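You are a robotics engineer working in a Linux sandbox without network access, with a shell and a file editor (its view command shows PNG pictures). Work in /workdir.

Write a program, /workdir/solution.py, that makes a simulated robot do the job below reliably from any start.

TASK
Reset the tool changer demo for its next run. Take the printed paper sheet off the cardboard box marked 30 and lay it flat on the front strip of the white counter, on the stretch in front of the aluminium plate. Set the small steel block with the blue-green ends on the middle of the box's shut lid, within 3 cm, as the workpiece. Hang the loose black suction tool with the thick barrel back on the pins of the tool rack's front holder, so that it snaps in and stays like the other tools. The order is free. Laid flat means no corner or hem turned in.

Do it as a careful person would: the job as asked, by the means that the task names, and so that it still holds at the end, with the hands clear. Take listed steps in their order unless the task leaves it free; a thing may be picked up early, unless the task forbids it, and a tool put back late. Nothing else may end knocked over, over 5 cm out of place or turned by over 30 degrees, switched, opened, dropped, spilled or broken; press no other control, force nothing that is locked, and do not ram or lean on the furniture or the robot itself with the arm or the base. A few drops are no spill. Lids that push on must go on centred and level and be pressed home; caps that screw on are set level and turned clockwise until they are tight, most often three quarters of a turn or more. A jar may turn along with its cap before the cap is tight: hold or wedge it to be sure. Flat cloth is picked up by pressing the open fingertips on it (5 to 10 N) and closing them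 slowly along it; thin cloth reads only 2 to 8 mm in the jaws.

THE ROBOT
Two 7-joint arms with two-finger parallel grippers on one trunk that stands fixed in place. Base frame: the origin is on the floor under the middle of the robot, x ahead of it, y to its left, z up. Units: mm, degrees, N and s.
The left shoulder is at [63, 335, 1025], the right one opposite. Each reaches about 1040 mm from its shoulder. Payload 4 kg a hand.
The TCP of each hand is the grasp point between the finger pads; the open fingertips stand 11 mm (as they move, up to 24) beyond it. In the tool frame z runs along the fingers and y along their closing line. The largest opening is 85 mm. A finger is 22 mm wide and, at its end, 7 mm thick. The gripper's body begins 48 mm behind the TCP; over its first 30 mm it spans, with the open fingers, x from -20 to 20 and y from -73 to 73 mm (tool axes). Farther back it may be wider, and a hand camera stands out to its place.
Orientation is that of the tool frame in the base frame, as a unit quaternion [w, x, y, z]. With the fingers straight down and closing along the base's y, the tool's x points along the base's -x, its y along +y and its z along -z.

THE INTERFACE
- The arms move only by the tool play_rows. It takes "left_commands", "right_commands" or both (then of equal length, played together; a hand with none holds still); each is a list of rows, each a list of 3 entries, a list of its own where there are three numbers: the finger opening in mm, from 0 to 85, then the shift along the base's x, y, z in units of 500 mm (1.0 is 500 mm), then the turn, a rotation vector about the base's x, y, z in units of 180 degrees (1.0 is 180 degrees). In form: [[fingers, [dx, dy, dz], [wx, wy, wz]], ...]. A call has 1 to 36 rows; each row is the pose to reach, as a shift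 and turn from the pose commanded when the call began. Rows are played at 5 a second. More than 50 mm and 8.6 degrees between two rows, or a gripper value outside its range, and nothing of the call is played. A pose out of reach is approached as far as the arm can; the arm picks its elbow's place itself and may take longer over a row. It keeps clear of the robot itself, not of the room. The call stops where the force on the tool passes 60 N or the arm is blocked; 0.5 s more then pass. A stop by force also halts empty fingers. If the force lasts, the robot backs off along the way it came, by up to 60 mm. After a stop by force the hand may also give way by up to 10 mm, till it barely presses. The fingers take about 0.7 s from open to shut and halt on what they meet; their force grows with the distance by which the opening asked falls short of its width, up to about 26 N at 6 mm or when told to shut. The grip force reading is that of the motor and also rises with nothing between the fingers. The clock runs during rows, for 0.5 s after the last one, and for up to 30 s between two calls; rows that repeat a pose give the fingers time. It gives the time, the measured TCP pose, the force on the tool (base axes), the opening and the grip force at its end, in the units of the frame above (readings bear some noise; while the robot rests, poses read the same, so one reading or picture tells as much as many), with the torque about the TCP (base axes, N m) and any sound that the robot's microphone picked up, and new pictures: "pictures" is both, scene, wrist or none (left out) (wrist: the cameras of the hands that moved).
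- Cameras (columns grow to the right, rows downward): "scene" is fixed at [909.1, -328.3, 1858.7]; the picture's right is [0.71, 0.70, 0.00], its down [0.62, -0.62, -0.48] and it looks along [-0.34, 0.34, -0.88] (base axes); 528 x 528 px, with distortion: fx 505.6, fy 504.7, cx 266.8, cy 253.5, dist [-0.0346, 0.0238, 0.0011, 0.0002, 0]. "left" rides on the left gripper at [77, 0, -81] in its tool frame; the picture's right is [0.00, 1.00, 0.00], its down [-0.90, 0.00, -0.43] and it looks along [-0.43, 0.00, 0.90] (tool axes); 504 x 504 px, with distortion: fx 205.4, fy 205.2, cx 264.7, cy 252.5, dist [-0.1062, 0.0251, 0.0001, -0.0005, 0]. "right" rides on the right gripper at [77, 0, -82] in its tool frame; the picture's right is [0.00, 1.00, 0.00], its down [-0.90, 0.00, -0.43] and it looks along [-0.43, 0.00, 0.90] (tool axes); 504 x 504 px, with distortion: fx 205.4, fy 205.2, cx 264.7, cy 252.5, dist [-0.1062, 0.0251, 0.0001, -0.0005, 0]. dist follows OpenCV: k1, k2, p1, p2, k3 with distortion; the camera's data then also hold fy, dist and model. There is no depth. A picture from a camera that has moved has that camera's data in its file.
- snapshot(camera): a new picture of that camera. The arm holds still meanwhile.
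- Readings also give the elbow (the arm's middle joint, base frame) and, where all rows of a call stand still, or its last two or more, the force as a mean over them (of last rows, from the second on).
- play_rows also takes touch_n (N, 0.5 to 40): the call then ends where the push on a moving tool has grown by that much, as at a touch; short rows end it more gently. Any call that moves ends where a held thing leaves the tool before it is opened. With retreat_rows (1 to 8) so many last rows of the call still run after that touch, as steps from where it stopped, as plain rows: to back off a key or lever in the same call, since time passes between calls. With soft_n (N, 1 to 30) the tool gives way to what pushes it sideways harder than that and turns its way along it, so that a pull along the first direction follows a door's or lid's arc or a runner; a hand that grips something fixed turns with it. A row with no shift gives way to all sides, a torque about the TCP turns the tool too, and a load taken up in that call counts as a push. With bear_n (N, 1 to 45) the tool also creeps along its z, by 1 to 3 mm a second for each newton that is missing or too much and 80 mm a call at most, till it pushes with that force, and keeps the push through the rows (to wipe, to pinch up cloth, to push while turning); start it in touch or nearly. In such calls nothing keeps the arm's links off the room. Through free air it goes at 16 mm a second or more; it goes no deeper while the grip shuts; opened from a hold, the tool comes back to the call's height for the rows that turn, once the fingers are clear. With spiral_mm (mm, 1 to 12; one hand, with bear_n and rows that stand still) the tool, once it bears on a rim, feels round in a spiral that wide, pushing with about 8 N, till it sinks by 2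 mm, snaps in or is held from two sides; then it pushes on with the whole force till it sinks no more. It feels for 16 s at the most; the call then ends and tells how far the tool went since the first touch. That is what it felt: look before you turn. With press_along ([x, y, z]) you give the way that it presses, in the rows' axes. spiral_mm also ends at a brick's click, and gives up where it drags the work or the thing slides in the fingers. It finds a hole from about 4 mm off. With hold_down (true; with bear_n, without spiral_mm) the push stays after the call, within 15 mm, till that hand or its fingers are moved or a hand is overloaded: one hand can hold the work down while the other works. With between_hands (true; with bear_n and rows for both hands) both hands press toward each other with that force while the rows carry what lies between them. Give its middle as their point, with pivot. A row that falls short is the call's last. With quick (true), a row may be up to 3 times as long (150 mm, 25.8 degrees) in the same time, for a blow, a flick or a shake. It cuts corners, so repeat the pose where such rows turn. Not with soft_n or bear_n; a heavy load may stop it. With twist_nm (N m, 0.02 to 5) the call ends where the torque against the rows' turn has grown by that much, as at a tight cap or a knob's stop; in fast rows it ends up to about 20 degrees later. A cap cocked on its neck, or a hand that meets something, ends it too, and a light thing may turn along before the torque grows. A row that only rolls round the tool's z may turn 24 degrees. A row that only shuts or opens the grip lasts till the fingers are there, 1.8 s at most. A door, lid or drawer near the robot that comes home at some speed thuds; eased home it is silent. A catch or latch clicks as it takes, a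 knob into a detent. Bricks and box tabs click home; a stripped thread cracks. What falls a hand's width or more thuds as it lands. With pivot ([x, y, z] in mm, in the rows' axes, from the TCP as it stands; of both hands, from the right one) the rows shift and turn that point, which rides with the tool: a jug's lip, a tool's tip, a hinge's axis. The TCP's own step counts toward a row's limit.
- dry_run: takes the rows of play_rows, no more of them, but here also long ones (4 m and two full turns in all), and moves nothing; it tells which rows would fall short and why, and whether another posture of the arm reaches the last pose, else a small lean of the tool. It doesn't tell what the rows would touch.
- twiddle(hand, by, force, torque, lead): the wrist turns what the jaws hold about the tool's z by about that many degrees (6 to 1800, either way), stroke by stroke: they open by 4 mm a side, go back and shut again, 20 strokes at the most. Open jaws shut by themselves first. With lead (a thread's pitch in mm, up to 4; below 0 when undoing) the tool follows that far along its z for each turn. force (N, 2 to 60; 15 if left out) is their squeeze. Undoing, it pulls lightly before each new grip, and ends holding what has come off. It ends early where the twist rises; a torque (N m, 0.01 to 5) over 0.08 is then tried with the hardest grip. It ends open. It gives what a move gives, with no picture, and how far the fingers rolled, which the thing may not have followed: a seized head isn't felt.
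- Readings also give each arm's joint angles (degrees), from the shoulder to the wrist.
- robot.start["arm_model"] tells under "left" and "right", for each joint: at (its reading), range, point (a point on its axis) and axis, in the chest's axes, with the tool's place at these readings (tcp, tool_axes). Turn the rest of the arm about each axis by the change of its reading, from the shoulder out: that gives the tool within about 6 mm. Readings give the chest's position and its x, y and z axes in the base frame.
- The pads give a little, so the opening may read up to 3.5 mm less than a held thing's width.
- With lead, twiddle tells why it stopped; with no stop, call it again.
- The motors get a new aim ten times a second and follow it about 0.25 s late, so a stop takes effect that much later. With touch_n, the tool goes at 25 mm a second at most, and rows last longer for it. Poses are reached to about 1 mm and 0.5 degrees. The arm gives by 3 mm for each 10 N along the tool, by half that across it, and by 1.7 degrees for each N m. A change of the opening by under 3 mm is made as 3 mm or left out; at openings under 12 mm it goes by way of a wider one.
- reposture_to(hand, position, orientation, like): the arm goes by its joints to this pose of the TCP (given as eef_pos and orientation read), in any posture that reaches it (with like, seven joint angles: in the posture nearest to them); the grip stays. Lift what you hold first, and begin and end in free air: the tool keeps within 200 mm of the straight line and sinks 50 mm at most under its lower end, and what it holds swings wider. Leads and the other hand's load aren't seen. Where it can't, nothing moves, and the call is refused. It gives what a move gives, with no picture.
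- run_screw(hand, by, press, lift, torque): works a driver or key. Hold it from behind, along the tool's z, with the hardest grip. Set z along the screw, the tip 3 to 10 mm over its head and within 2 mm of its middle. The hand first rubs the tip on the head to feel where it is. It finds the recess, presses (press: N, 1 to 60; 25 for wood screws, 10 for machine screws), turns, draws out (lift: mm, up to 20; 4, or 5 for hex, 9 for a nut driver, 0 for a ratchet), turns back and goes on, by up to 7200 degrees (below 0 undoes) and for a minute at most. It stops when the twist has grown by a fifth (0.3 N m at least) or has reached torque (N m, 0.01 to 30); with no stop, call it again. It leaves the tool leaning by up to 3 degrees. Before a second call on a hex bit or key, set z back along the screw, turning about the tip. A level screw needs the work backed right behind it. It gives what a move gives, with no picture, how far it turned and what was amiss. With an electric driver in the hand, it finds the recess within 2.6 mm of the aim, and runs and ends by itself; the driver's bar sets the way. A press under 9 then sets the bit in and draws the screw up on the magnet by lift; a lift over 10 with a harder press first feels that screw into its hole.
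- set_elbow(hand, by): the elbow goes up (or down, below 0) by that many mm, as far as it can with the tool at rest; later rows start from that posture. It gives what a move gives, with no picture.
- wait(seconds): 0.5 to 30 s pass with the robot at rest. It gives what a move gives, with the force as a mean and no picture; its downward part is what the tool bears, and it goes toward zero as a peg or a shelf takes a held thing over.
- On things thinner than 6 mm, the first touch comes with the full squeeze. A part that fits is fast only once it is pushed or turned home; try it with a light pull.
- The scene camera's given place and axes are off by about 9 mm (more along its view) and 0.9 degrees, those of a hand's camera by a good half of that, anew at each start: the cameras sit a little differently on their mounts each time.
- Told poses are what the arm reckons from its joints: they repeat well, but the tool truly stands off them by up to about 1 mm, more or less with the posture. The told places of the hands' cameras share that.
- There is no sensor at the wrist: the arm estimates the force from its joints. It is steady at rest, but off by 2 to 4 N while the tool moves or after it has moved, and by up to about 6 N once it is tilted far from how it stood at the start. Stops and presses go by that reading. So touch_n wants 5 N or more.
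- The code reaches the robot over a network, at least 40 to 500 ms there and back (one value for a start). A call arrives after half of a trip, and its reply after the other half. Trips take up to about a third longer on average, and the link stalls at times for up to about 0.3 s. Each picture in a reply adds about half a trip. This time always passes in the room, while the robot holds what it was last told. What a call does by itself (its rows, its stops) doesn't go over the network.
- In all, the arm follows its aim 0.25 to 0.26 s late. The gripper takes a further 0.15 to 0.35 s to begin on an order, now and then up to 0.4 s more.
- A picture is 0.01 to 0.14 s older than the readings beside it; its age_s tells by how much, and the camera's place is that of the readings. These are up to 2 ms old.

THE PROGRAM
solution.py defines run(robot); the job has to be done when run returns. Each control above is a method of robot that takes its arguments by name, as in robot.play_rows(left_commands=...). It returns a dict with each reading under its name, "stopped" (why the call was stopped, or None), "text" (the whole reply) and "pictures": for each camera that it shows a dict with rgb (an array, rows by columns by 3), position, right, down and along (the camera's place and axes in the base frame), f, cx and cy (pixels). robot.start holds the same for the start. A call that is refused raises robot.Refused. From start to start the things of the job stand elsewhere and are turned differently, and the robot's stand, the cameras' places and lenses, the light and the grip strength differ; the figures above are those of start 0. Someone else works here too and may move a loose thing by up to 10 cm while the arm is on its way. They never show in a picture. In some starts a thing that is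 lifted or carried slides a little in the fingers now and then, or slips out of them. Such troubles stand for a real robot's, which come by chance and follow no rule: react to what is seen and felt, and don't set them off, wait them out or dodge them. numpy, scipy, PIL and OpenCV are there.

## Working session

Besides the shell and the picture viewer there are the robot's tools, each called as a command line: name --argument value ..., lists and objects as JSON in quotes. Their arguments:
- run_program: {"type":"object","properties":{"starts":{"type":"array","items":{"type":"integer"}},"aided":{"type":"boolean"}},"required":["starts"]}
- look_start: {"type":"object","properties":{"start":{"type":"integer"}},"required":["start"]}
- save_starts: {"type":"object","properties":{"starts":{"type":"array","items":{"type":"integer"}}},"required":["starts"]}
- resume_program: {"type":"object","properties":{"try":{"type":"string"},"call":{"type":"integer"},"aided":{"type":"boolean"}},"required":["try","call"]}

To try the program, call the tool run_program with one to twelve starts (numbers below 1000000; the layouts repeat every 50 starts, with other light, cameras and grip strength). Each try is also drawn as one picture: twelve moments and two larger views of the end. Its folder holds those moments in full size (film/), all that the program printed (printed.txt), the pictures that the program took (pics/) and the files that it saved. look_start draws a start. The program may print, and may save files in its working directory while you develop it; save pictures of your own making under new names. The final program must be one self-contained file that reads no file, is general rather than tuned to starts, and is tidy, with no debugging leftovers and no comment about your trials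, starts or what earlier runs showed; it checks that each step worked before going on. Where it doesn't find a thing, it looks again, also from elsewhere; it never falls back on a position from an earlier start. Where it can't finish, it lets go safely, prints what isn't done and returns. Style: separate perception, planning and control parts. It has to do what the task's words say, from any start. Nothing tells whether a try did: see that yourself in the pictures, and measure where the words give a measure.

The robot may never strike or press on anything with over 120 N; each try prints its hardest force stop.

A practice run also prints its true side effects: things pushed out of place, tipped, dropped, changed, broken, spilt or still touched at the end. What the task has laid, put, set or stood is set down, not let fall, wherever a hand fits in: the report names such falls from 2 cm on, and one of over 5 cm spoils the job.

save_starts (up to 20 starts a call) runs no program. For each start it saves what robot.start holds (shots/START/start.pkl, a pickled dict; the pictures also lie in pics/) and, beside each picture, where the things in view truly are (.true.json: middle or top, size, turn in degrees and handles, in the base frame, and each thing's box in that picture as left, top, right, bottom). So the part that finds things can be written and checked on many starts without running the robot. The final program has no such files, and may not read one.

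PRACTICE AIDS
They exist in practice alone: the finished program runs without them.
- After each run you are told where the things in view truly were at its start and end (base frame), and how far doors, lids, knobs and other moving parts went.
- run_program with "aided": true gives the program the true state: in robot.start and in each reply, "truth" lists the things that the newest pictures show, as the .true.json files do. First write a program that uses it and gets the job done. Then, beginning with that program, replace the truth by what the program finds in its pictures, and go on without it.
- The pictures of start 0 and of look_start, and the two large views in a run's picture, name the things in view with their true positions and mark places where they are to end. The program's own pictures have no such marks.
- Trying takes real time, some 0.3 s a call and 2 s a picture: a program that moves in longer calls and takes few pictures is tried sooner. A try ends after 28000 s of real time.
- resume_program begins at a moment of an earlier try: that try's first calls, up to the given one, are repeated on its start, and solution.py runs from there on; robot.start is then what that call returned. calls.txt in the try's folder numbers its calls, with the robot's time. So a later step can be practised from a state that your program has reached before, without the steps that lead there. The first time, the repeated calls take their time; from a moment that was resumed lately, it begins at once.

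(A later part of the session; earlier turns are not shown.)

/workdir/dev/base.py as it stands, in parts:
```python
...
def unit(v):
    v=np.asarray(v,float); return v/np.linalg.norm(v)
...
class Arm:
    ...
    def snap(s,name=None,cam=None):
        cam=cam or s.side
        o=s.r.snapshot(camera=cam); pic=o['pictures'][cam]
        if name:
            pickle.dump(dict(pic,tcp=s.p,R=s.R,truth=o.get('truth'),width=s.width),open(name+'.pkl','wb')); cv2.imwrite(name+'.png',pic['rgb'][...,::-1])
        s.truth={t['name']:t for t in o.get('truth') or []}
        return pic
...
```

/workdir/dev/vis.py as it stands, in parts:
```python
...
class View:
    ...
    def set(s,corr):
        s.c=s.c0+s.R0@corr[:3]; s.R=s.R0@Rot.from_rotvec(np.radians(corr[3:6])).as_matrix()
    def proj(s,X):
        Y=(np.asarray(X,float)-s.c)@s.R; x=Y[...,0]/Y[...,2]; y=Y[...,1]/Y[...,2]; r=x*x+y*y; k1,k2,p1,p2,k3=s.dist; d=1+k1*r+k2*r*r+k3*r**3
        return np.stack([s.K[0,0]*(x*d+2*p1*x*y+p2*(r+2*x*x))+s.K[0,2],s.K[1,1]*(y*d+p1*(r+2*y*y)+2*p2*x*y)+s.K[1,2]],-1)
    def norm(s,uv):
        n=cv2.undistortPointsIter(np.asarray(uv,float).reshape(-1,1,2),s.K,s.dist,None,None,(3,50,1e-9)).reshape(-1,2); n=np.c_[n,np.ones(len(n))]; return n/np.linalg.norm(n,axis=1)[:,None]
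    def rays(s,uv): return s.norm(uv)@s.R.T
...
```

View /workdir/pics/b.png

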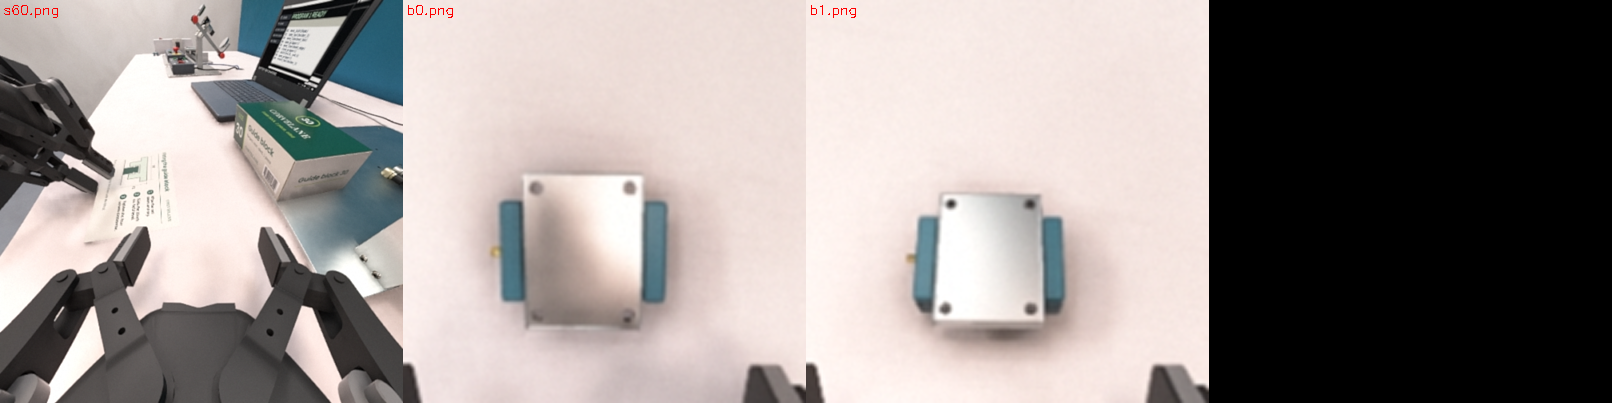

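```bash
cd /workdir/dev; python3 - <<'EOF'
exec(open('vis.py').read())
from scipy import ndimage as ndi
x=np.load('c17r.npy')
vs=[View(f,x) for f in sorted(glob.glob('/workdir/runs/009_start17/[ch]*.pkl'))]
A=[]
for v in vs:
    R=v.pic['R']; A.append(np.r_[(v.c0-v.pic['tcp'])@R,np.degrees(Rot.from_matrix(CAMR.T@R.T@v.R0).as_rotvec()),R[2]])
A=np.array(A); print(A[::3]); print(A.mean(0),A.std(0))
M=np.c_[A[:,6:],np.ones(len(A))]; c=np.linalg.lstsq(M,A[:,:6],rcond=None)[0]; print(c,(A[:,:6]-M@c).std(0))
m=np.percentile(np.array([v.rgb for v in vs]),70,axis=0).mean(2)
v=vs[0]; v.c0=A[:,:3].mean(0); v.R0=CAMR@Rot.from_rotvec(np.radians(A[:,3:6].mean(0))).as_matrix(); v.set(x)
def line(a,b):
    a=(np.array(a)+.5)/3.5-.5+[0,270]; b=(np.array(b)+.5)/3.5-.5+[0,270]; n=unit([b[1]-a[1],a[0]-b[0]]); P=[]
    for t in np.linspace(0,1,15):
        p=a+(b-a)*t; s=np.arange(-3,3.01,.1); q=p+s[:,None]*n; g=np.abs(np.gradient(ndi.map_coordinates(m,[q[:,1],q[:,0]],order=3))); P.append(q[g.argmax()])
    r=v.rays(P); N=np.linalg.svd(r)[2][-1]; e=r[[0,-1]]; return N,e-np.outer(e@N,N)
E={'tip':[((662,52),(690,53)),((1262,53),(1230,53))],
'front':[((704,78),(712,130)),((1211,78),(1203,125))],
'low':[((706,175),(655,308)),((1213,175),(1278,310))],
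'in':[((642,350),(712,475)),((1315,355),(1267,480))],
'in_out':[((510,450),(565,635)),((1476,450),(1448,640))],
'outer':[((260,330),(30,595)),((1680,320),(1755,400))],
'palm':[((828,410),(888,411)),((1146,409),(1085,410))],
'side':[((585,125),(535,205)),((1342,135),(1395,205))],
'outer_in':[((445,455),(300,770)),((1495,455),(1690,790))],
'body':[((560,665),(440,805)),((1455,680),(1580,810))]}
for k,(l,r) in E.items():
    Nl,el=line(*l); Nr,er=line(*r); S=np.array([1,-1,1])
    # intersect left rays with mirrored right plane
    t=((v.c*S-v.c)@(Nr*S))/(el@(Nr*S)); print(k,(v.c+el*t[:,None]).ravel())
EOF
```

```text
[[ 77.42   0.3  -81.06  -0.01   0.01  -0.01   0.89  -0.    -0.45]
 [ 77.39  -0.41 -81.24   0.     0.04  -0.05   0.42  -0.49  -0.76]
 [ 77.2    0.68 -81.14  -0.1   -0.04  -0.05   0.88   0.35  -0.31]
 [ 77.51   0.75 -81.11   0.    -0.01   0.04   0.67   0.08  -0.74]
 [ 77.8    0.32 -81.41  -0.08   0.07   0.06   0.7   -0.    -0.71]
 [ 77.28   0.18 -81.73   0.02   0.04   0.02   0.16  -0.35  -0.92]
 [ 77.54  -0.32 -81.86   0.01  -0.     0.06   0.01  -1.     0.01]
 [ 77.78  -0.15 -81.53  -0.04   0.01  -0.02   0.36  -0.71  -0.6 ]
 [ 77.06   0.07 -80.63  -0.04   0.05  -0.01   1.     0.01  -0.01]]
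[ 77.38   0.08 -81.31  -0.01   0.02  -0.     0.55  -0.25  -0.47] [0.24 0.38 0.37 0.06 0.06 0.04 0.33 0.45 0.32]
[[  0.09  -0.16   1.04  -0.1    0.12  -0.02]
 [ -0.25   0.76  -0.1   -0.02  -0.07  -0.02]
 [ -0.29   0.08   0.05   0.04  -0.04   0.03]
 [ 77.13   0.4  -81.89   0.06  -0.08   0.02]] [0.22 0.24 0.2  0.04 0.06 0.04]
tip [ 22.95 -39.95  -8.96  32.32 -30.74 -22.52]
front [  7.32 -40.63   6.48  -3.95 -40.94   7.15]
low [ -5.11 -40.06  -2.26  -5.53 -40.16 -26.38]
in [ 14.32 -31.78 -45.48  15.65 -22.13 -56.94]
in_out [ 20.85 -36.24 -58.4   20.82 -27.23 -69.  ]
outer [ 15.22 -70.16 -45.95  17.01 -65.91 -65.78]
palm [-70.3  -25.12  -1.83  -1.89  -9.29 -41.13]
side [ 10.69 -53.21  -9.38  10.76 -53.22 -24.51]
outer_in [ -6.56 -58.22 -45.64  -6.74 -55.37 -68.51]
body [ 13.19 -30.   -68.17  11.01 -35.29 -73.66]
```

```bash
cd /workdir/dev; cat > gcal.py <<'EOF'
exec(open('vis.py').read())
from scipy import ndimage as ndi
x=np.load('c17r.npy')
CAMP=np.array([77.1,0,-81.7]); CAMR=np.column_stack([[0,1,0],unit([-.9021,0,-.4314]),unit([-.4314,0,.9021])])
vs=[View(f,x) for f in sorted(glob.glob('/workdir/runs/009_start17/[ch]*.pkl'))]
v=vs[0]; v.rgb=np.percentile(np.array([v.rgb for v in vs]),70,axis=0); v.c0=CAMP; v.R0=CAMR; v.set(x)
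E=[(((662,52),(690,53)),11),(((704,78),(712,130)),None),(((706,175),(655,308)),-11),(((642,350),(712,475)),19.5),(((565,635),(510,450)),19.5),(((100,514),(260,330)),13.5),(((828,410),(888,411)),18),(((535,205),(585,125)),10),(((445,455),(300,770)),-10),(((440,805),(560,665)),12)]
S=[]
for e,d in E:
    uv=(np.array(e)+.5)/3.5-.5+[0,270]; r=v.rays(uv); t=(d-v.c[0])/r[:,0] if d is not None else (11.3-v.c[2])/r[:,2]; S.append(v.c+r*t[:,None])
S=np.array(S); print(S.reshape(-1,6))
T=np.linspace(0,1,8)[None,:,None]
def model(S):
    S=np.concatenate([S,(S*[1,-1,1])[:,::-1]]); P=S[:,:1]*(1-T)+S[:,1:]*T; D=np.repeat(S[:,1:]-S[:,:1],8,1); return P.reshape(-1,3),D.reshape(-1,3)*.01
def meas(v,S,reach):
    P,D=model(S); uv=v.proj(P); t=v.proj(P+D)-uv; t/=np.linalg.norm(t,axis=1)[:,None]; n=np.c_[t[:,1],-t[:,0]]
    s=np.arange(-reach,reach+.01,.1); q=uv[:,None]+s[:,None]*n[:,None]
    g=np.gradient(ndi.map_coordinates(v.sp,[q[...,1],q[...,0]],order=3,mode='nearest',prefilter=False),axis=1)*10; i=g.argmax(1); k=np.arange(len(i))
    return q[k,i],n,np.clip((g[k,i]-8)/20,0,1)*(i>0)*(i<len(s)-1)
def fit(v,S):
    g=cv2.GaussianBlur(v.rgb.mean(2).astype(np.float32),(0,0),.7); v.sp=ndi.spline_filter(g)
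    b=np.log(cv2.GaussianBlur(g,(0,0),1.5)+20); v.set(np.zeros(6))
    P,D=model(S); uv=v.proj(P); t=v.proj(P+D)-uv; t/=np.linalg.norm(t,axis=1)[:,None]; n=np.c_[t[:,1],-t[:,0]]
    G=np.mgrid[-13:13.1:1,-13:13.1:1,-16:16.1:2].reshape(3,-1).T
    q=v.proj(P[None,::2]-(G@CAMR.T)[:,None]).astype(np.float32); n=n[::2].astype(np.float32)
    f=lambda q:cv2.remap(b,q,None,cv2.INTER_LINEAR,borderMode=cv2.BORDER_REPLICATE)
    sc=np.clip(f(q+3*n)-f(q-3*n),-.3,.6).mean(1); x=np.r_[G[sc.argmax()],0,0,0,0]
    for reach in (4,2,1.5):
        v.set(x); q,n,w=meas(v,S,reach)
        def r(x): v.set(x); return np.r_[w*(np.sum((v.proj(P)-q)*n,1)-x[6]),x[3:7]*.3]
        x=least_squares(r,x,loss='cauchy',f_scale=.3).x
    v.set(x); v.x=x; v.m=(q,n,w); v.e=r(x)[:-4]; return x
V=[v]
for s in range(50):
    d=pickle.load(open(f'../shots/{s}/start.pkl','rb'))
    for c in ('left','right'):
        u=View(d['pictures'][c]); u.c0=CAMP; u.R0=CAMR; V.append(u)
for it in range(2):
    X=np.array([fit(u,S) for u in V]); print('anchor',X[0],x,'same',X[36]); print('mean',X[1:].mean(0),'std',X[1:].std(0),'res',np.median([np.sqrt(np.mean(u.e**2)) for u in V]),max(np.sqrt(np.mean(u.e**2)) for u in V))
    n=len(V); S0=S.copy()
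    def res(u,x,P):
        q,nn,w=u.m; u.set(x); return np.r_[w*(np.sum((u.proj(P)-q)*nn,1)-x[6]),x[3:7]*.3,x[:3]*.03,(x[:6]-np.load.__self__ if 0 else (x[:6]-XA)*[1,1,1,3,3,3]*(u is v))]
    XA=x
    for k in range(6):
        Hs=np.eye(60)*.05**2; gs=Hs@(S-S0).ravel(); keep=[]
        P=model(S)[0]; dP=[model(S+1e-3*e.reshape(S.shape))[0] for e in np.eye(60)]
        for u,xx in zip(V,X):
            r0=res(u,xx,P); W=1/np.sqrt(1+(r0/.3)**2); W[160:]=1
            A=np.array([(res(u,xx+1e-3*e,P)-r0)*1e3*W for e in np.eye(7)]).T; B=np.array([(res(u,xx,p)-r0)*1e3*W for p in dP]).T; r0=r0*W
            Ai=np.linalg.pinv(A); Bp=B-A@(Ai@B); Hs+=Bp.T@Bp; gs+=Bp.T@r0; keep.append((Ai,B,r0))
        ds=-np.linalg.solve(Hs,gs); S=S+ds.reshape(S.shape); X=X-np.array([Ai@(r0+B@ds) for Ai,B,r0 in keep])
    print(S.reshape(-1,6))
np.save('S.npy',S); np.save('X.npy',X); print(X[:3],X[36],X[1:].mean(0),X[1:].std(0),np.abs(X).max(0))
EOF
python3 gcal.py
```

```text
[[ 11.   -47.63   7.4   11.   -43.     7.22]
 [  3.08 -42.99  11.3   -8.25 -43.21  11.3 ]
 [-11.   -42.47   3.05 -11.   -42.76 -22.91]
 [ 19.5  -29.43 -49.37  19.5  -20.91 -59.23]
 [ 19.5  -27.76 -69.08  19.5  -36.8  -58.22]
 [ 13.5  -70.19 -60.83  13.5  -71.19 -45.7 ]
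 [ 18.   -13.17 -53.19  18.    -8.33 -53.21]
 [ 10.   -53.5  -24.58  10.   -53.45  -9.43]
 [-10.   -60.57 -44.44 -10.   -57.6  -68.21]
 [ 12.   -34.64 -74.37  12.   -30.37 -68.36]]
anchor [-5.06  2.89 -4.05 -0.   -0.23 -0.1  -0.18] [-5.24  2.94 -4.08  0.01 -0.12 -0.09] same [-5.03  2.9  -3.98 -0.02 -0.24 -0.1  -0.08]
mean [-0.42  1.61 -0.36  0.42 -0.05  0.04  0.09] std [3.3  2.71 5.47 0.6  0.35 0.31 0.21] res 0.3003282448810254 0.4378415392671166
[[ 12.34 -45.45   5.31  12.1  -41.51   5.5 ]
 [ 15.61 -41.28   7.88   1.39 -41.34   7.72]
 [ -7.71 -41.1    4.14  -8.33 -41.41 -23.96]
 [ 18.64 -29.95 -48.88  18.57 -23.79 -56.08]
 [ 18.7  -30.21 -66.33  18.8  -38.09 -57.11]
 [ 13.88 -69.17 -65.14  13.65 -71.42 -48.61]
 [ 13.91  -8.74 -50.9   14.21  -2.7  -51.08]
 [  8.89 -54.56 -24.52   9.14 -54.19  -4.87]
 [ -9.3  -59.48 -48.6   -9.47 -56.98 -68.51]
 [ 10.85 -32.69 -70.38   9.33 -29.88 -65.2 ]]
anchor [-5.34  2.7  -3.95 -0.18 -0.09 -0.11  0.05] [-5.24  2.94 -4.08  0.01 -0.12 -0.09] same [-5.49  2.62 -3.92 -0.22 -0.   -0.13  0.08]
mean [-0.27  0.74  0.18 -0.15 -0.03  0.03  0.09] std [3.58 2.7  5.64 0.35 0.31 0.3  0.17] res 0.21630378183778398 0.3648254250244522
[[ 12.91 -43.21   4.64  12.93 -42.55   4.59]
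 [ 16.77 -40.9    6.27   0.71 -40.81   6.48]
 [ -6.84 -40.82   2.03  -6.86 -40.73 -20.6 ]
 [ 19.47 -31.85 -46.67  19.48 -25.93 -53.59]
 [ 19.63 -29.33 -67.15  19.56 -35.94 -59.4 ]
 [ 14.84 -67.53 -68.35  14.71 -69.79 -51.86]
 [ 13.8   -6.34 -50.6   11.99  -0.44 -50.6 ]
 [ 10.04 -53.66 -23.46  10.15 -53.49  -5.26]
 [ -7.8  -58.37 -49.92  -8.16 -56.4  -66.51]
 [ 10.   -32.41 -69.34  10.98 -27.94 -63.94]]
[[-5.29  2.88 -4.05 -0.   -0.06 -0.11  0.02]
 [ 6.87  1.88  2.98 -0.3  -0.45 -0.28  0.04]
 [ 5.54 -2.06 -7.76  0.41 -0.3   0.12  0.09]] [-5.37  2.8  -4.02 -0.05 -0.01 -0.12  0.05] [-0.27  0.9   0.03  0.01 -0.03  0.03  0.05] [3.53 2.65 5.58 0.32 0.31 0.3  0.17] [10.16  6.3  14.09  0.97  0.77  0.76  1.  ]
```

```bash
cd /workdir; ls; ls dev; cat dev/base.py dev/kin.py dev/tl.py
```

```text
all.txt
dev
pics
runs
shots
solution.py
start0
S.npy
X.npy
base.py
c0r.npy
c17r.npy
e1.py
e2.py
e3.py
e4.py
gcal.py
kin.py
mont.py
tl.py
vis.py
import numpy as np, cv2, pickle
from scipy.spatial.transform import Rotation as Rot
np.set_printoptions(precision=2, suppress=True, linewidth=160)
def unit(v):
    v=np.asarray(v,float); return v/np.linalg.norm(v)
def frame(z, x):
    z=unit(z); x=np.asarray(x,float); x=unit(x-z*(x@z)); return np.column_stack([x,np.cross(z,x),z])
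def q2m(q): return Rot.from_quat([q[1],q[2],q[3],q[0]]).as_matrix()
def m2q(R):
    q=Rot.from_matrix(R).as_quat(); return [q[3],q[0],q[1],q[2]]
def rot(axis,deg): return Rot.from_rotvec(unit(axis)*np.radians(deg)).as_matrix()
DOWN=frame([0,0,-1],[-1,0,0])
CAMP=np.array([77,0,-81.5]); CAMR=np.column_stack([[0,1,0],unit([-.902,0,-.431]),unit([-.431,0,.902])])
class Arm:
    def __init__(s,robot,side):
        s.r=robot; s.side=side; s.kin=Kin(robot.start,side) if 'arm_model' in robot.start else None; s.take(robot.start); s.sync(); s.grip=85. if s.width>80 else (0. if s.last[side+'_finger_force']>5 else s.width)
    def take(s,o):
        s.last=o; k=s.side; s.truth={t['name']:t for t in o.get('truth') or []}
        s.p=np.array(o[k+'_eef_pos'],float); s.R=q2m(o[k+'_orientation']); s.width=o[k+'_grip_width']; s.force=np.array(o[k+'_contact_force']); s.torque=np.array(o[k+'_torque']); s.j=np.array(o[k+'_joint angles'])
    def sync(s): s.cp=s.p.copy(); s.cR=s.R.copy()
    def rows(s,poses):
        return [[float(g),((p-s.cp)/500).tolist(),(Rot.from_matrix(R@s.cR.T).as_rotvec()/np.pi).tolist()] for p,R,g in poses]
    def play(s,poses,**kw):
        for i in range(0,len(poses),36):
            ch=poses[i:i+36]
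            o=s.r.play_rows(**{s.side+'_commands':s.rows(ch)},**kw); s.take(o); s.grip=ch[-1][2]
            if o['stopped'] or 'bear_n' in kw or 'soft_n' in kw or 'out of reach' in o['text']:
                s.sync()
                if o['stopped']: print('STOP',o['stopped']); break
            else: s.cp,s.cR=ch[-1][0].copy(),ch[-1][1].copy()
        return o
    def path(s,p,R,g,step,turn,p0=None,R0=None):
        p0=s.cp if p0 is None else p0; R0=s.cR if R0 is None else R0
        w=Rot.from_matrix(R@R0.T).as_rotvec()
        n=int(max(1,np.ceil(np.linalg.norm(p-p0)/step),np.ceil(np.degrees(np.linalg.norm(w))/turn)))
        return [(p0+(p-p0)*t,Rot.from_rotvec(w*t).as_matrix()@R0,g) for t in np.arange(1,n+1)/n]
    def go(s,p=None,R=None,g=None,step=35,turn=7,hold=1,**kw):
        p=s.cp if p is None else np.array(p,float); R=s.cR if R is None else R; g=s.grip if g is None else g
        ps=s.path(p,R,g,step,turn); ps+= [ps[-1]]*hold
        o=s.play(ps,**kw)
        e=np.linalg.norm(s.p-p); a=np.degrees(Rot.from_matrix(R@s.R.T).magnitude())
        if (e>4 or a>2): print('  off',s.side,round(e,1),round(a,1),s.j, extra(o))
        return o
    def travel(s,p,R,like=None):
        p=np.array(p,float); rng=np.random.default_rng(0); best=None; ref=s.j if like is None else np.array(like)
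        for i in range(40):
            q=s.kin.ik(p,R,ref+rng.normal(0,3*i,7))
            if q is None: continue
            P=s.kin.fk(q)[2]
            c=np.linalg.norm(q-ref)+3*max(0,25-s.kin.margin(q))+2*max(0,1150-P[3,2])
            if best is None or c<best[0]: best=c,q
        if best is None: raise RuntimeError('no ik %s'%p)
        try: o=s.r.reposture_to(hand=s.side,position=p.tolist(),orientation=m2q(R),like=best[1].tolist())
        except s.r.Refused as e: raise RuntimeError('refused %s %s'%(e,best[1]))
        s.take(o); s.sync(); print('travel',p,s.j); return True
    def swing(s,p,R,g=None,step=35,**kw):
        p=np.array(p,float); g=s.grip if g is None else g; sh=np.array([60,335 if s.side=='left' else -335,0.])
        def N(q):
            d=unit((q-sh)*[1,1,0]); return frame(d*.6+[0,0,-1],d)
        def split(q,M):
            A=N(q).T@M; z=A[:,2]; ax=np.cross([0,0,1],z); w=ax/max(1e-9,np.linalg.norm(ax))*np.arccos(np.clip(z[2],-1,1))
            B=Rot.from_rotvec(w).as_matrix().T@A; return np.r_[w,np.arctan2(B[1,0],B[0,0])]
        a=split(s.cp,s.cR); b=split(p,R)
        sg=1 if s.side=='left' else -1
        tw=np.radians(sg*(s.j[4]+s.j[6]+s.j[2]*np.cos(np.radians(s.j[3]))))
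        if abs(a[3])>2.4 and abs(a[3]-tw)>np.pi: a[3]-=2*np.pi*np.sign(a[3])
        n=int(max(1,np.ceil(np.linalg.norm(p-s.cp)/step),np.ceil((np.degrees(np.linalg.norm(b-a))+np.degrees(Rot.from_matrix(N(p)@N(s.cp).T).magnitude()))/7.5)))
        ps=[]
        for t in np.arange(1,n+1)/n:
            q=s.cp+(p-s.cp)*t; c=a+(b-a)*t; ps.append((q,N(q)@Rot.from_rotvec(c[:3]).as_matrix()@Rot.from_rotvec([0,0,c[3]]).as_matrix(),g))
        o=s.play(ps+[ps[-1]],**kw)
        if np.linalg.norm(s.p-p)>5: raise RuntimeError('swing %s %s %s'%(s.p,s.j,extra(o)))
        return o
    def tr(s,n):
        t=s.truth.get(n); print('   ',n,t and {k:v for k,v in t.items() if k in('centre','yaw','tilt','own_corners','top_z','lies_open')}); return t
    def show(s,t=''):
        print(t,s.side,'p',s.p,'w',s.width,'gf',s.last[s.side+'_finger_force'],'F',s.force,'T',s.torque,'j',s.j,extra(s.last))
    def snap(s,name=None,cam=None):
        cam=cam or s.side
        o=s.r.snapshot(camera=cam); pic=o['pictures'][cam]
        if name:
            pickle.dump(dict(pic,tcp=s.p,R=s.R,truth=o.get('truth'),width=s.width),open(name+'.pkl','wb')); cv2.imwrite(name+'.png',pic['rgb'][...,::-1])
        s.truth={t['name']:t for t in o.get('truth') or []}
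        return pic
def extra(o):
    return ' | '.join(l for l in o['text'].split('\n') if not l.startswith(('left_','right_','chest','truth')) and 'joints allow' not in l)
def campose(c,t,down):
    z=unit(np.array(t,float)-c); d=np.asarray(down,float); d=unit(d-z*(d@z)); Rc=np.column_stack([np.cross(d,z),d,z])
    R=Rc@CAMR.T; return np.array(c,float)-R@CAMP,R
class Kin:
    def __init__(s,start,side):
        m=start['arm_model'][side]; s.at=np.array(m['at']); s.rng=np.array(m['range']); s.pt=np.array(m['point']); s.ax=np.array([unit(a) for a in m['axis']])
        s.tcp=np.array(m['tcp']); s.R0=np.array(m['tool_axes']).T; s.o=np.array(start['chest position']); s.C=np.array(start['chest axes']).T
        s.K=[np.array([[0,-a[2],a[1]],[a[2],0,-a[0]],[-a[1],a[0],0]]) for a in s.ax]; s.K2=[k@k for k in s.K]
    def fk(s,q):
        R=s.C.copy(); t=s.o.copy(); P=np.empty((7,3)); A=np.empty((7,3)); d=np.radians(q-s.at); I=np.eye(3)
        for i in range(7):
            P[i]=R@s.pt[i]+t; A[i]=R@s.ax[i]
            R=R@(I+np.sin(d[i])*s.K[i]+(1-np.cos(d[i]))*s.K2[i]); t=P[i]-R@s.pt[i]
        return R@s.tcp+t,R@s.R0,P,A
    def ik(s,p,R,q0,margin=4,it=60):
        q=np.array(q0,float); lo=s.rng[:,0]+margin; hi=s.rng[:,1]-margin; q=np.clip(q,lo,hi)
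        for _ in range(it):
            x,M,P,A=s.fk(q); e=np.r_[p-x,300*cv2.Rodrigues(R@M.T)[0].ravel()]
            if np.linalg.norm(e)<.5: return q
            J=np.vstack([np.cross(A,x-P).T,300*A.T])
            for k in range(2):
                dq=np.degrees(J.T@np.linalg.solve(J@J.T+100*np.eye(6),e))
                st=((q<=lo)&(dq<0))|((q>=hi)&(dq>0))
                if not st.any(): break
                J[:,st]=0
            q=np.clip(q+dq*min(1,20/(1e-9+np.abs(dq).max())),lo,hi)
    def margin(s,q): return np.min(np.minimum(q-s.rng[:,0],s.rng[:,1]-q))
def grasp(O,B,phi,psi,d,e,flip=1):
    r,h,u=B.T; f,s=np.radians([phi,psi]); z0=-u*np.cos(f)+r*np.sin(f); z=z0*np.cos(s)-h*np.sin(s)
    return O-d*h-(22-e)*z,frame(z,flip*h)
HB=rot([0,0,1],-3)@rot([1,0,0],45)
def tip(w): return np.sqrt(57.15**2-(w/2-4.9)**2)-32.5
```

```bash
cd /workdir; cat dev/e1.py dev/e2.py; cat dev/e4.py
```

```text
def run(robot):
    L=Arm(robot,'left'); R=Arm(robot,'right')
    H=np.array(R.truth['front tool holder']['centre']); T=H+[-103,-176,-154]
    L.go([300,330,1200])
    B=rot([0,0,1],180); O=T+35*B[:,1]
    g=(-5,30,52,14); p,G=grasp(O,B,*g)
    R.swing(p-100*G[:,2],G,70); R.snap('a0'); R.show()
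    R.go(p,step=15); R.go(g=0,hold=2); R.show('grip'); R.tr('suction tool')
    R.go(p+[-10,0,20]); R.tr('suction tool')
    B2=rot([0,0,1],20)@rot([0,1,0],10); O2=np.array([T[0]-170,T[1]+20,874.])
    p,G=grasp(O2,B2,*g)
    R.swing(p+[0,0,20],G); R.show(); R.tr('suction tool')
    R.go(p+[0,0,-1],step=4); R.show('down'); print(R.p-p); R.tr('suction tool')
    R.play([(R.cp,R.cR,w) for w in (44,48,52,56,60,64,64)]); R.tr('suction tool'); R.go(p-80*G[:,2]); R.tr('suction tool'); R.snap('a1')
    t=R.tr('suction tool'); O2=np.array(t['centre'])+35*B2[:,1]
    g=(25,0,8,9); p,G=grasp(O2,B2,*g)
    R.swing(p-70*G[:,2],G,64); R.snap('a2'); R.go(p,step=10); R.show(); R.snap('a3')
    R.go(g=0,hold=2); R.show('grip'); R.snap('a4'); R.tr('suction tool')
    R.go(p+[0,0,40]); R.snap('a5'); R.tr('suction tool')
    S=H+HB@[0,-4,36]; p,G=grasp(S,HB,*g); u=HB[:,2]
    R.swing(p+u*50+[-60,0,0],G); R.go(p+u*50); R.snap('a6'); R.show()
    R.go(p+u*18); R.snap('a7'); R.show(); t=R.tr('suction tool'); print((np.array(t['centre'])-S)@HB)
    for k in range(16,-3,-2):
        R.go(p+u*k,hold=2); print(k,(R.p-p)@HB,R.force@HB,R.torque@HB,extra(R.last))
        if np.linalg.norm(R.force)>30: break
    R.snap('a8')
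    R.tr('suction tool')
    R.go(g=56,hold=3); R.show(); R.tr('suction tool'); R.go(R.cp-60*G[:,2],step=10); R.snap('a9'); t=R.tr('suction tool');  print((np.array(t['centre'])-S)@HB)
def run(robot):
    R=Arm(robot,'right'); R.grip=0
    H=np.array([873,-40,1028.]); g=(25,0,8,9)
    S=H+HB@[0,-4,36]; p,G=grasp(S,HB,*g); u=HB[:,2]
    def line(a,b,n): return [(a+(b-a)*t,G,0) for t in np.linspace(0,1,n)]
    for dr,dh in [(1.5,0),(-2.5,0),(0,2.5),(0,-2),(1.5,2)]:
        q=p+HB@[dr,dh,0]
        R.play([(q+u*17,G,0)]*2+line(q+u*17,q+u*10,6)); print('try',dr,dh,(R.p-p)@HB,R.force@HB)
        for rad in (1.2,2.2,3.2,4.2):
            R.play([(q+HB@[rad*np.cos(a),rad*np.sin(a),10],G,0) for a in np.linspace(0,2*np.pi,13)]); print('  ',rad,(R.p-p)@HB,R.force@HB)
            if (R.p-p)@u<12: break
        R.go(R.p+u*7,G); R.tr('suction tool')
    q=p+HB@[1.5,1.5,0]
    R.go(q+u*15,G)
    R.play([(R.cp,G,0)]*3,bear_n=5,spiral_mm=4,press_along=(-u).tolist()); print((R.p-p)@HB,R.force@HB,R.torque@HB,extra(R.last))
    if (R.p-p)@u>11: return
    p=p+HB@(((R.p-p)@HB)*[1,1,0])
    for k in range(0,-25,-3):
        R.play(line(R.cp,p+u*k,4)); print(k,(R.p-p)@HB,R.force@HB,R.torque@HB,extra(R.last))
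        if np.linalg.norm(R.force)>25: break
    R.snap('a8'); R.tr('suction tool'); R.go(R.p,step=2); R.show()
    R.go(g=56,hold=3); R.show(); R.tr('suction tool'); R.go(R.cp-60*G[:,2],step=10); R.snap('a9'); t=R.tr('suction tool');  print((np.array(t['centre'])-S)@HB)
def run(robot):
    L=Arm(robot,'left'); R=Arm(robot,'right'); N='printed paper sheet'; L.grip=0
    B=np.array([846,45,918.])
    def pose(a,w,x,z):
        G=frame([np.cos(np.radians(a)),0,-np.sin(np.radians(a))],[0,1,0]); s=-np.sign(G[2,1])
        return np.array([x,B[1],850+z])-G@[0,s*(w/2+7),tip(w)],G,w
    x=B[0]-280
    L.go(*pose(40,0,x,3),step=5); L.tr(N); L.show()
    L.go(*pose(40,16,x,3),hold=3); L.tr(N); L.show()
    for a,w in ((50,24),(60,30),(70,30),(80,30)):
        L.go(*pose(a,w,x-(a-40)*.5,3),step=5,turn=3); L.tr(N); L.show(); R.snap('s%d'%a)
    L.go(*pose(80,30,x-60,5),step=5); L.tr(N)
    L.go(L.cp+[0,0,80]); L.tr(N)
    o=robot.dry_run(left_commands=[[85,[0,0,.2],[0,0,0]],[85,[.9,0,.2],[0,0,0]]]); print(o)
    o=robot.dry_run(left_commands=[[85,[0,0,.2],[0,0,0]]]); print(o)
    L.swing([400,300,1100],frame([.5,0,-1],[1,0,0]),85)
    b=np.array([539,-222,859.]); R.go(R.cp+[-50,0,80])
    Y=rot([0,0,1],102)
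    for i,(d,dist) in enumerate([([0,-.3,-1],110),([0,-1,-1],130),([0,-1,-.5],150),([1,-1,-1],140),([1,0,-.5],150),([1,0,-1],130)]):
        G=frame(Y@d,[0,0,1]); R.swing(b+[0,0,10]-G@[30,0,dist-81]+[0,0,15],G); R.snap('b%d'%i)
```

```bash
cd /workdir; cat dev/vis.py dev/gcal.py dev/mont.py
```

```text
exec(open('/workdir/dev/base.py').read())
import glob
from scipy.optimize import least_squares
class View:
    def __init__(s,pic,corr=np.zeros(6)):
        if isinstance(pic,str): pic=pickle.load(open(pic,'rb'))
        s.pic=pic; s.rgb=pic['rgb']; s.K=np.array([[pic['f'],0,pic['cx']-.5],[0,pic['fy'],pic['cy']-.5],[0,0,1.]]); s.dist=np.array(pic['dist'],float)
        M=np.column_stack([pic['right'],pic['down'],pic['along']]); u,_,vt=np.linalg.svd(M); s.R0=u@vt; s.c0=np.array(pic['position']); s.set(corr)
    def set(s,corr):
        s.c=s.c0+s.R0@corr[:3]; s.R=s.R0@Rot.from_rotvec(np.radians(corr[3:6])).as_matrix()
    def proj(s,X):
        Y=(np.asarray(X,float)-s.c)@s.R; x=Y[...,0]/Y[...,2]; y=Y[...,1]/Y[...,2]; r=x*x+y*y; k1,k2,p1,p2,k3=s.dist; d=1+k1*r+k2*r*r+k3*r**3
        return np.stack([s.K[0,0]*(x*d+2*p1*x*y+p2*(r+2*x*x))+s.K[0,2],s.K[1,1]*(y*d+p1*(r+2*y*y)+2*p2*x*y)+s.K[1,2]],-1)
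    def norm(s,uv):
        n=cv2.undistortPointsIter(np.asarray(uv,float).reshape(-1,1,2),s.K,s.dist,None,None,(3,50,1e-9)).reshape(-1,2); n=np.c_[n,np.ones(len(n))]; return n/np.linalg.norm(n,axis=1)[:,None]
    def rays(s,uv): return s.norm(uv)@s.R.T
    def ortho(s,o,ex,ey,w,h,res):
        a,b=np.meshgrid((np.arange(w)-w//2)*res,(np.arange(h)-h//2)*res)
        uv=s.proj(np.asarray(o)+a[...,None]*np.asarray(ex)+b[...,None]*np.asarray(ey)).astype(np.float32)
        return cv2.remap(s.rgb,uv[...,0],uv[...,1],cv2.INTER_CUBIC)
def tri(vs,uvs):
    A=np.zeros((3,3)); b=np.zeros(3)
    for v,uv in zip(vs,uvs):
        d=v.rays(uv)[0]; M=np.eye(3)-np.outer(d,d); A+=M; b+=M@v.c
    return np.linalg.solve(A,b)
def ba(vs,pp=False):
    sift=cv2.SIFT_create(contrastThreshold=.02,enable_precise_upscale=True); F=[]
    mask=np.zeros((504,504),np.uint8); mask[:280]=255
    for v in vs:
        k,d=sift.detectAndCompute(cv2.cvtColor(v.rgb,cv2.COLOR_RGB2GRAY),mask); F.append((np.array([x.pt for x in k]),d))
    pairs=[]
    def epi(i,j,a,b):
        A=a@vs[i].R.T; B=b@vs[j].R.T; t=unit(vs[j].c-vs[i].c); n1=np.cross(t,A); n2=np.cross(t,B)
        return 205*np.sum(n1*B,1)/np.sqrt(np.sum(n1*n1,1)+np.sum(n2*n2,1))
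    for i in range(len(vs)):
        for j in range(i):
            if np.linalg.norm(vs[i].c-vs[j].c)<15: continue
            m=[a for a,b in cv2.BFMatcher().knnMatch(F[i][1],F[j][1],k=2) if a.distance<.7*b.distance]
            if len(m)<15: continue
            ua=F[i][0][[x.queryIdx for x in m]]; ub=F[j][0][[x.trainIdx for x in m]]
            ok=np.abs(epi(i,j,vs[i].norm(ua),vs[j].norm(ub)))<8
            if ok.sum()>10: pairs.append((i,j,ua[ok],ub[ok]))
    def f(x):
        for v in vs: v.set(x)
        o=x[6:8] if pp else 0
        return np.concatenate([epi(i,j,vs[i].norm(a+o),vs[j].norm(b+o)) for i,j,a,b in pairs])
    x=np.zeros(8 if pp else 6)
    for sc in (2,.3): r=least_squares(f,x,loss='cauchy',f_scale=sc,diff_step=None); x=r.x
    e=f(x); print('ba',len(pairs),len(e),x,'med',np.median(np.abs(e)))
    return x
def grid(im,res,step=10,lab=''):
    im=np.ascontiguousarray(im[...,::-1]); h,w=im.shape[:2]; ov=im.copy()
    for k in range(-50,51):
        x=int(round(w//2+k*step/res)); y=int(round(h//2+k*step/res))
        cv2.line(ov,(x,0),(x,h),(0,200,0),1); cv2.line(ov,(0,y),(w,y),(0,200,0),1)
    im=cv2.addWeighted(im,.7,ov,.3,0)
    for k in range(-50,51):
        cv2.putText(im,str(k*step),(int(w//2+k*step/res)+1,10),0,.35,(0,0,255)); cv2.putText(im,str(k*step),(0,int(h//2+k*step/res)),0,.35,(0,0,255))
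    cv2.putText(im,lab,(30,h-6),0,.5,(255,0,0)); return im
def sheet(ims,cols,out='/workdir/pics/a.png'):
    ims=list(ims)
    while len(ims)%cols: ims.append(np.zeros_like(ims[0]))
    cv2.imwrite(out,np.vstack([np.hstack(ims[i:i+cols]) for i in range(0,len(ims),cols)]))
exec(open('vis.py').read())
from scipy import ndimage as ndi
x=np.load('c17r.npy')
CAMP=np.array([77.1,0,-81.7]); CAMR=np.column_stack([[0,1,0],unit([-.9021,0,-.4314]),unit([-.4314,0,.9021])])
vs=[View(f,x) for f in sorted(glob.glob('/workdir/runs/009_start17/[ch]*.pkl'))]
v=vs[0]; v.rgb=np.percentile(np.array([v.rgb for v in vs]),70,axis=0); v.c0=CAMP; v.R0=CAMR; v.set(x)
E=[(((662,52),(690,53)),11),(((704,78),(712,130)),None),(((706,175),(655,308)),-11),(((642,350),(712,475)),19.5),(((565,635),(510,450)),19.5),(((100,514),(260,330)),13.5),(((828,410),(888,411)),18),(((535,205),(585,125)),10),(((445,455),(300,770)),-10),(((440,805),(560,665)),12)]
S=[]
for e,d in E:
    uv=(np.array(e)+.5)/3.5-.5+[0,270]; r=v.rays(uv); t=(d-v.c[0])/r[:,0] if d is not None else (11.3-v.c[2])/r[:,2]; S.append(v.c+r*t[:,None])
S=np.array(S); print(S.reshape(-1,6))
T=np.linspace(0,1,8)[None,:,None]
def model(S):
    S=np.concatenate([S,(S*[1,-1,1])[:,::-1]]); P=S[:,:1]*(1-T)+S[:,1:]*T; D=np.repeat(S[:,1:]-S[:,:1],8,1); return P.reshape(-1,3),D.reshape(-1,3)*.01
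def meas(v,S,reach):
    P,D=model(S); uv=v.proj(P); t=v.proj(P+D)-uv; t/=np.linalg.norm(t,axis=1)[:,None]; n=np.c_[t[:,1],-t[:,0]]
    s=np.arange(-reach,reach+.01,.1); q=uv[:,None]+s[:,None]*n[:,None]
    g=np.gradient(ndi.map_coordinates(v.sp,[q[...,1],q[...,0]],order=3,mode='nearest',prefilter=False),axis=1)*10; i=g.argmax(1); k=np.arange(len(i))
    return q[k,i],n,np.clip((g[k,i]-8)/20,0,1)*(i>0)*(i<len(s)-1)
def fit(v,S):
    g=cv2.GaussianBlur(v.rgb.mean(2).astype(np.float32),(0,0),.7); v.sp=ndi.spline_filter(g)
    b=np.log(cv2.GaussianBlur(g,(0,0),1.5)+20); v.set(np.zeros(6))
    P,D=model(S); uv=v.proj(P); t=v.proj(P+D)-uv; t/=np.linalg.norm(t,axis=1)[:,None]; n=np.c_[t[:,1],-t[:,0]]
    G=np.mgrid[-13:13.1:1,-13:13.1:1,-16:16.1:2].reshape(3,-1).T
    q=v.proj(P[None,::2]-(G@CAMR.T)[:,None]).astype(np.float32); n=n[::2].astype(np.float32)
    f=lambda q:cv2.remap(b,q,None,cv2.INTER_LINEAR,borderMode=cv2.BORDER_REPLICATE)
    sc=np.clip(f(q+3*n)-f(q-3*n),-.3,.6).mean(1); x=np.r_[G[sc.argmax()],0,0,0,0]
    for reach in (4,2,1.5):
        v.set(x); q,n,w=meas(v,S,reach)
        def r(x): v.set(x); return np.r_[w*(np.sum((v.proj(P)-q)*n,1)-x[6]),x[3:7]*.3]
        x=least_squares(r,x,loss='cauchy',f_scale=.3).x
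    v.set(x); v.x=x; v.m=(q,n,w); v.e=r(x)[:-4]; return x
V=[v]
for s in range(50):
    d=pickle.load(open(f'../shots/{s}/start.pkl','rb'))
    for c in ('left','right'):
        u=View(d['pictures'][c]); u.c0=CAMP; u.R0=CAMR; V.append(u)
for it in range(2):
    X=np.array([fit(u,S) for u in V]); print('anchor',X[0],x,'same',X[36]); print('mean',X[1:].mean(0),'std',X[1:].std(0),'res',np.median([np.sqrt(np.mean(u.e**2)) for u in V]),max(np.sqrt(np.mean(u.e**2)) for u in V))
    n=len(V); S0=S.copy()
    def res(u,x,P):
        q,nn,w=u.m; u.set(x); return np.r_[w*(np.sum((u.proj(P)-q)*nn,1)-x[6]),x[3:7]*.3,x[:3]*.03,(x[:6]-np.load.__self__ if 0 else (x[:6]-XA)*[1,1,1,3,3,3]*(u is v))]
    XA=x
    for k in range(6):
        Hs=np.eye(60)*.05**2; gs=Hs@(S-S0).ravel(); keep=[]
        P=model(S)[0]; dP=[model(S+1e-3*e.reshape(S.shape))[0] for e in np.eye(60)]
        for u,xx in zip(V,X):
            r0=res(u,xx,P); W=1/np.sqrt(1+(r0/.3)**2); W[160:]=1
            A=np.array([(res(u,xx+1e-3*e,P)-r0)*1e3*W for e in np.eye(7)]).T; B=np.array([(res(u,xx,p)-r0)*1e3*W for p in dP]).T; r0=r0*W
            Ai=np.linalg.pinv(A); Bp=B-A@(Ai@B); Hs+=Bp.T@Bp; gs+=Bp.T@r0; keep.append((Ai,B,r0))
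        ds=-np.linalg.solve(Hs,gs); S=S+ds.reshape(S.shape); X=X-np.array([Ai@(r0+B@ds) for Ai,B,r0 in keep])
    print(S.reshape(-1,6))
np.save('S.npy',S); np.save('X.npy',X); print(X[:3],X[36],X[1:].mean(0),X[1:].std(0),np.abs(X).max(0))
import sys,cv2,numpy as np
out=sys.argv[1]; cols=int(sys.argv[2]); sc=float(sys.argv[3]); fs=sys.argv[4:]
ims=[]
for f in fs:
    crop=None
    if ':' in f: f,c=f.split(':'); crop=[int(x) for x in c.split(',')]
    im=cv2.imread(f)
    if crop: im=im[crop[1]:crop[1]+crop[2],crop[0]:crop[0]+crop[2]]
    n=int(504*sc); im=cv2.resize(im,(n,n),interpolation=cv2.INTER_CUBIC)
    cv2.putText(im,'/'.join(f.split('/')[-3:])[-34:],(3,14),0,.45,(0,0,255),1); ims.append(im)
while len(ims)%cols: ims.append(np.zeros_like(ims[0]))
cv2.imwrite(out,np.vstack([np.hstack(ims[i:i+cols]) for i in range(0,len(ims),cols)]))
```

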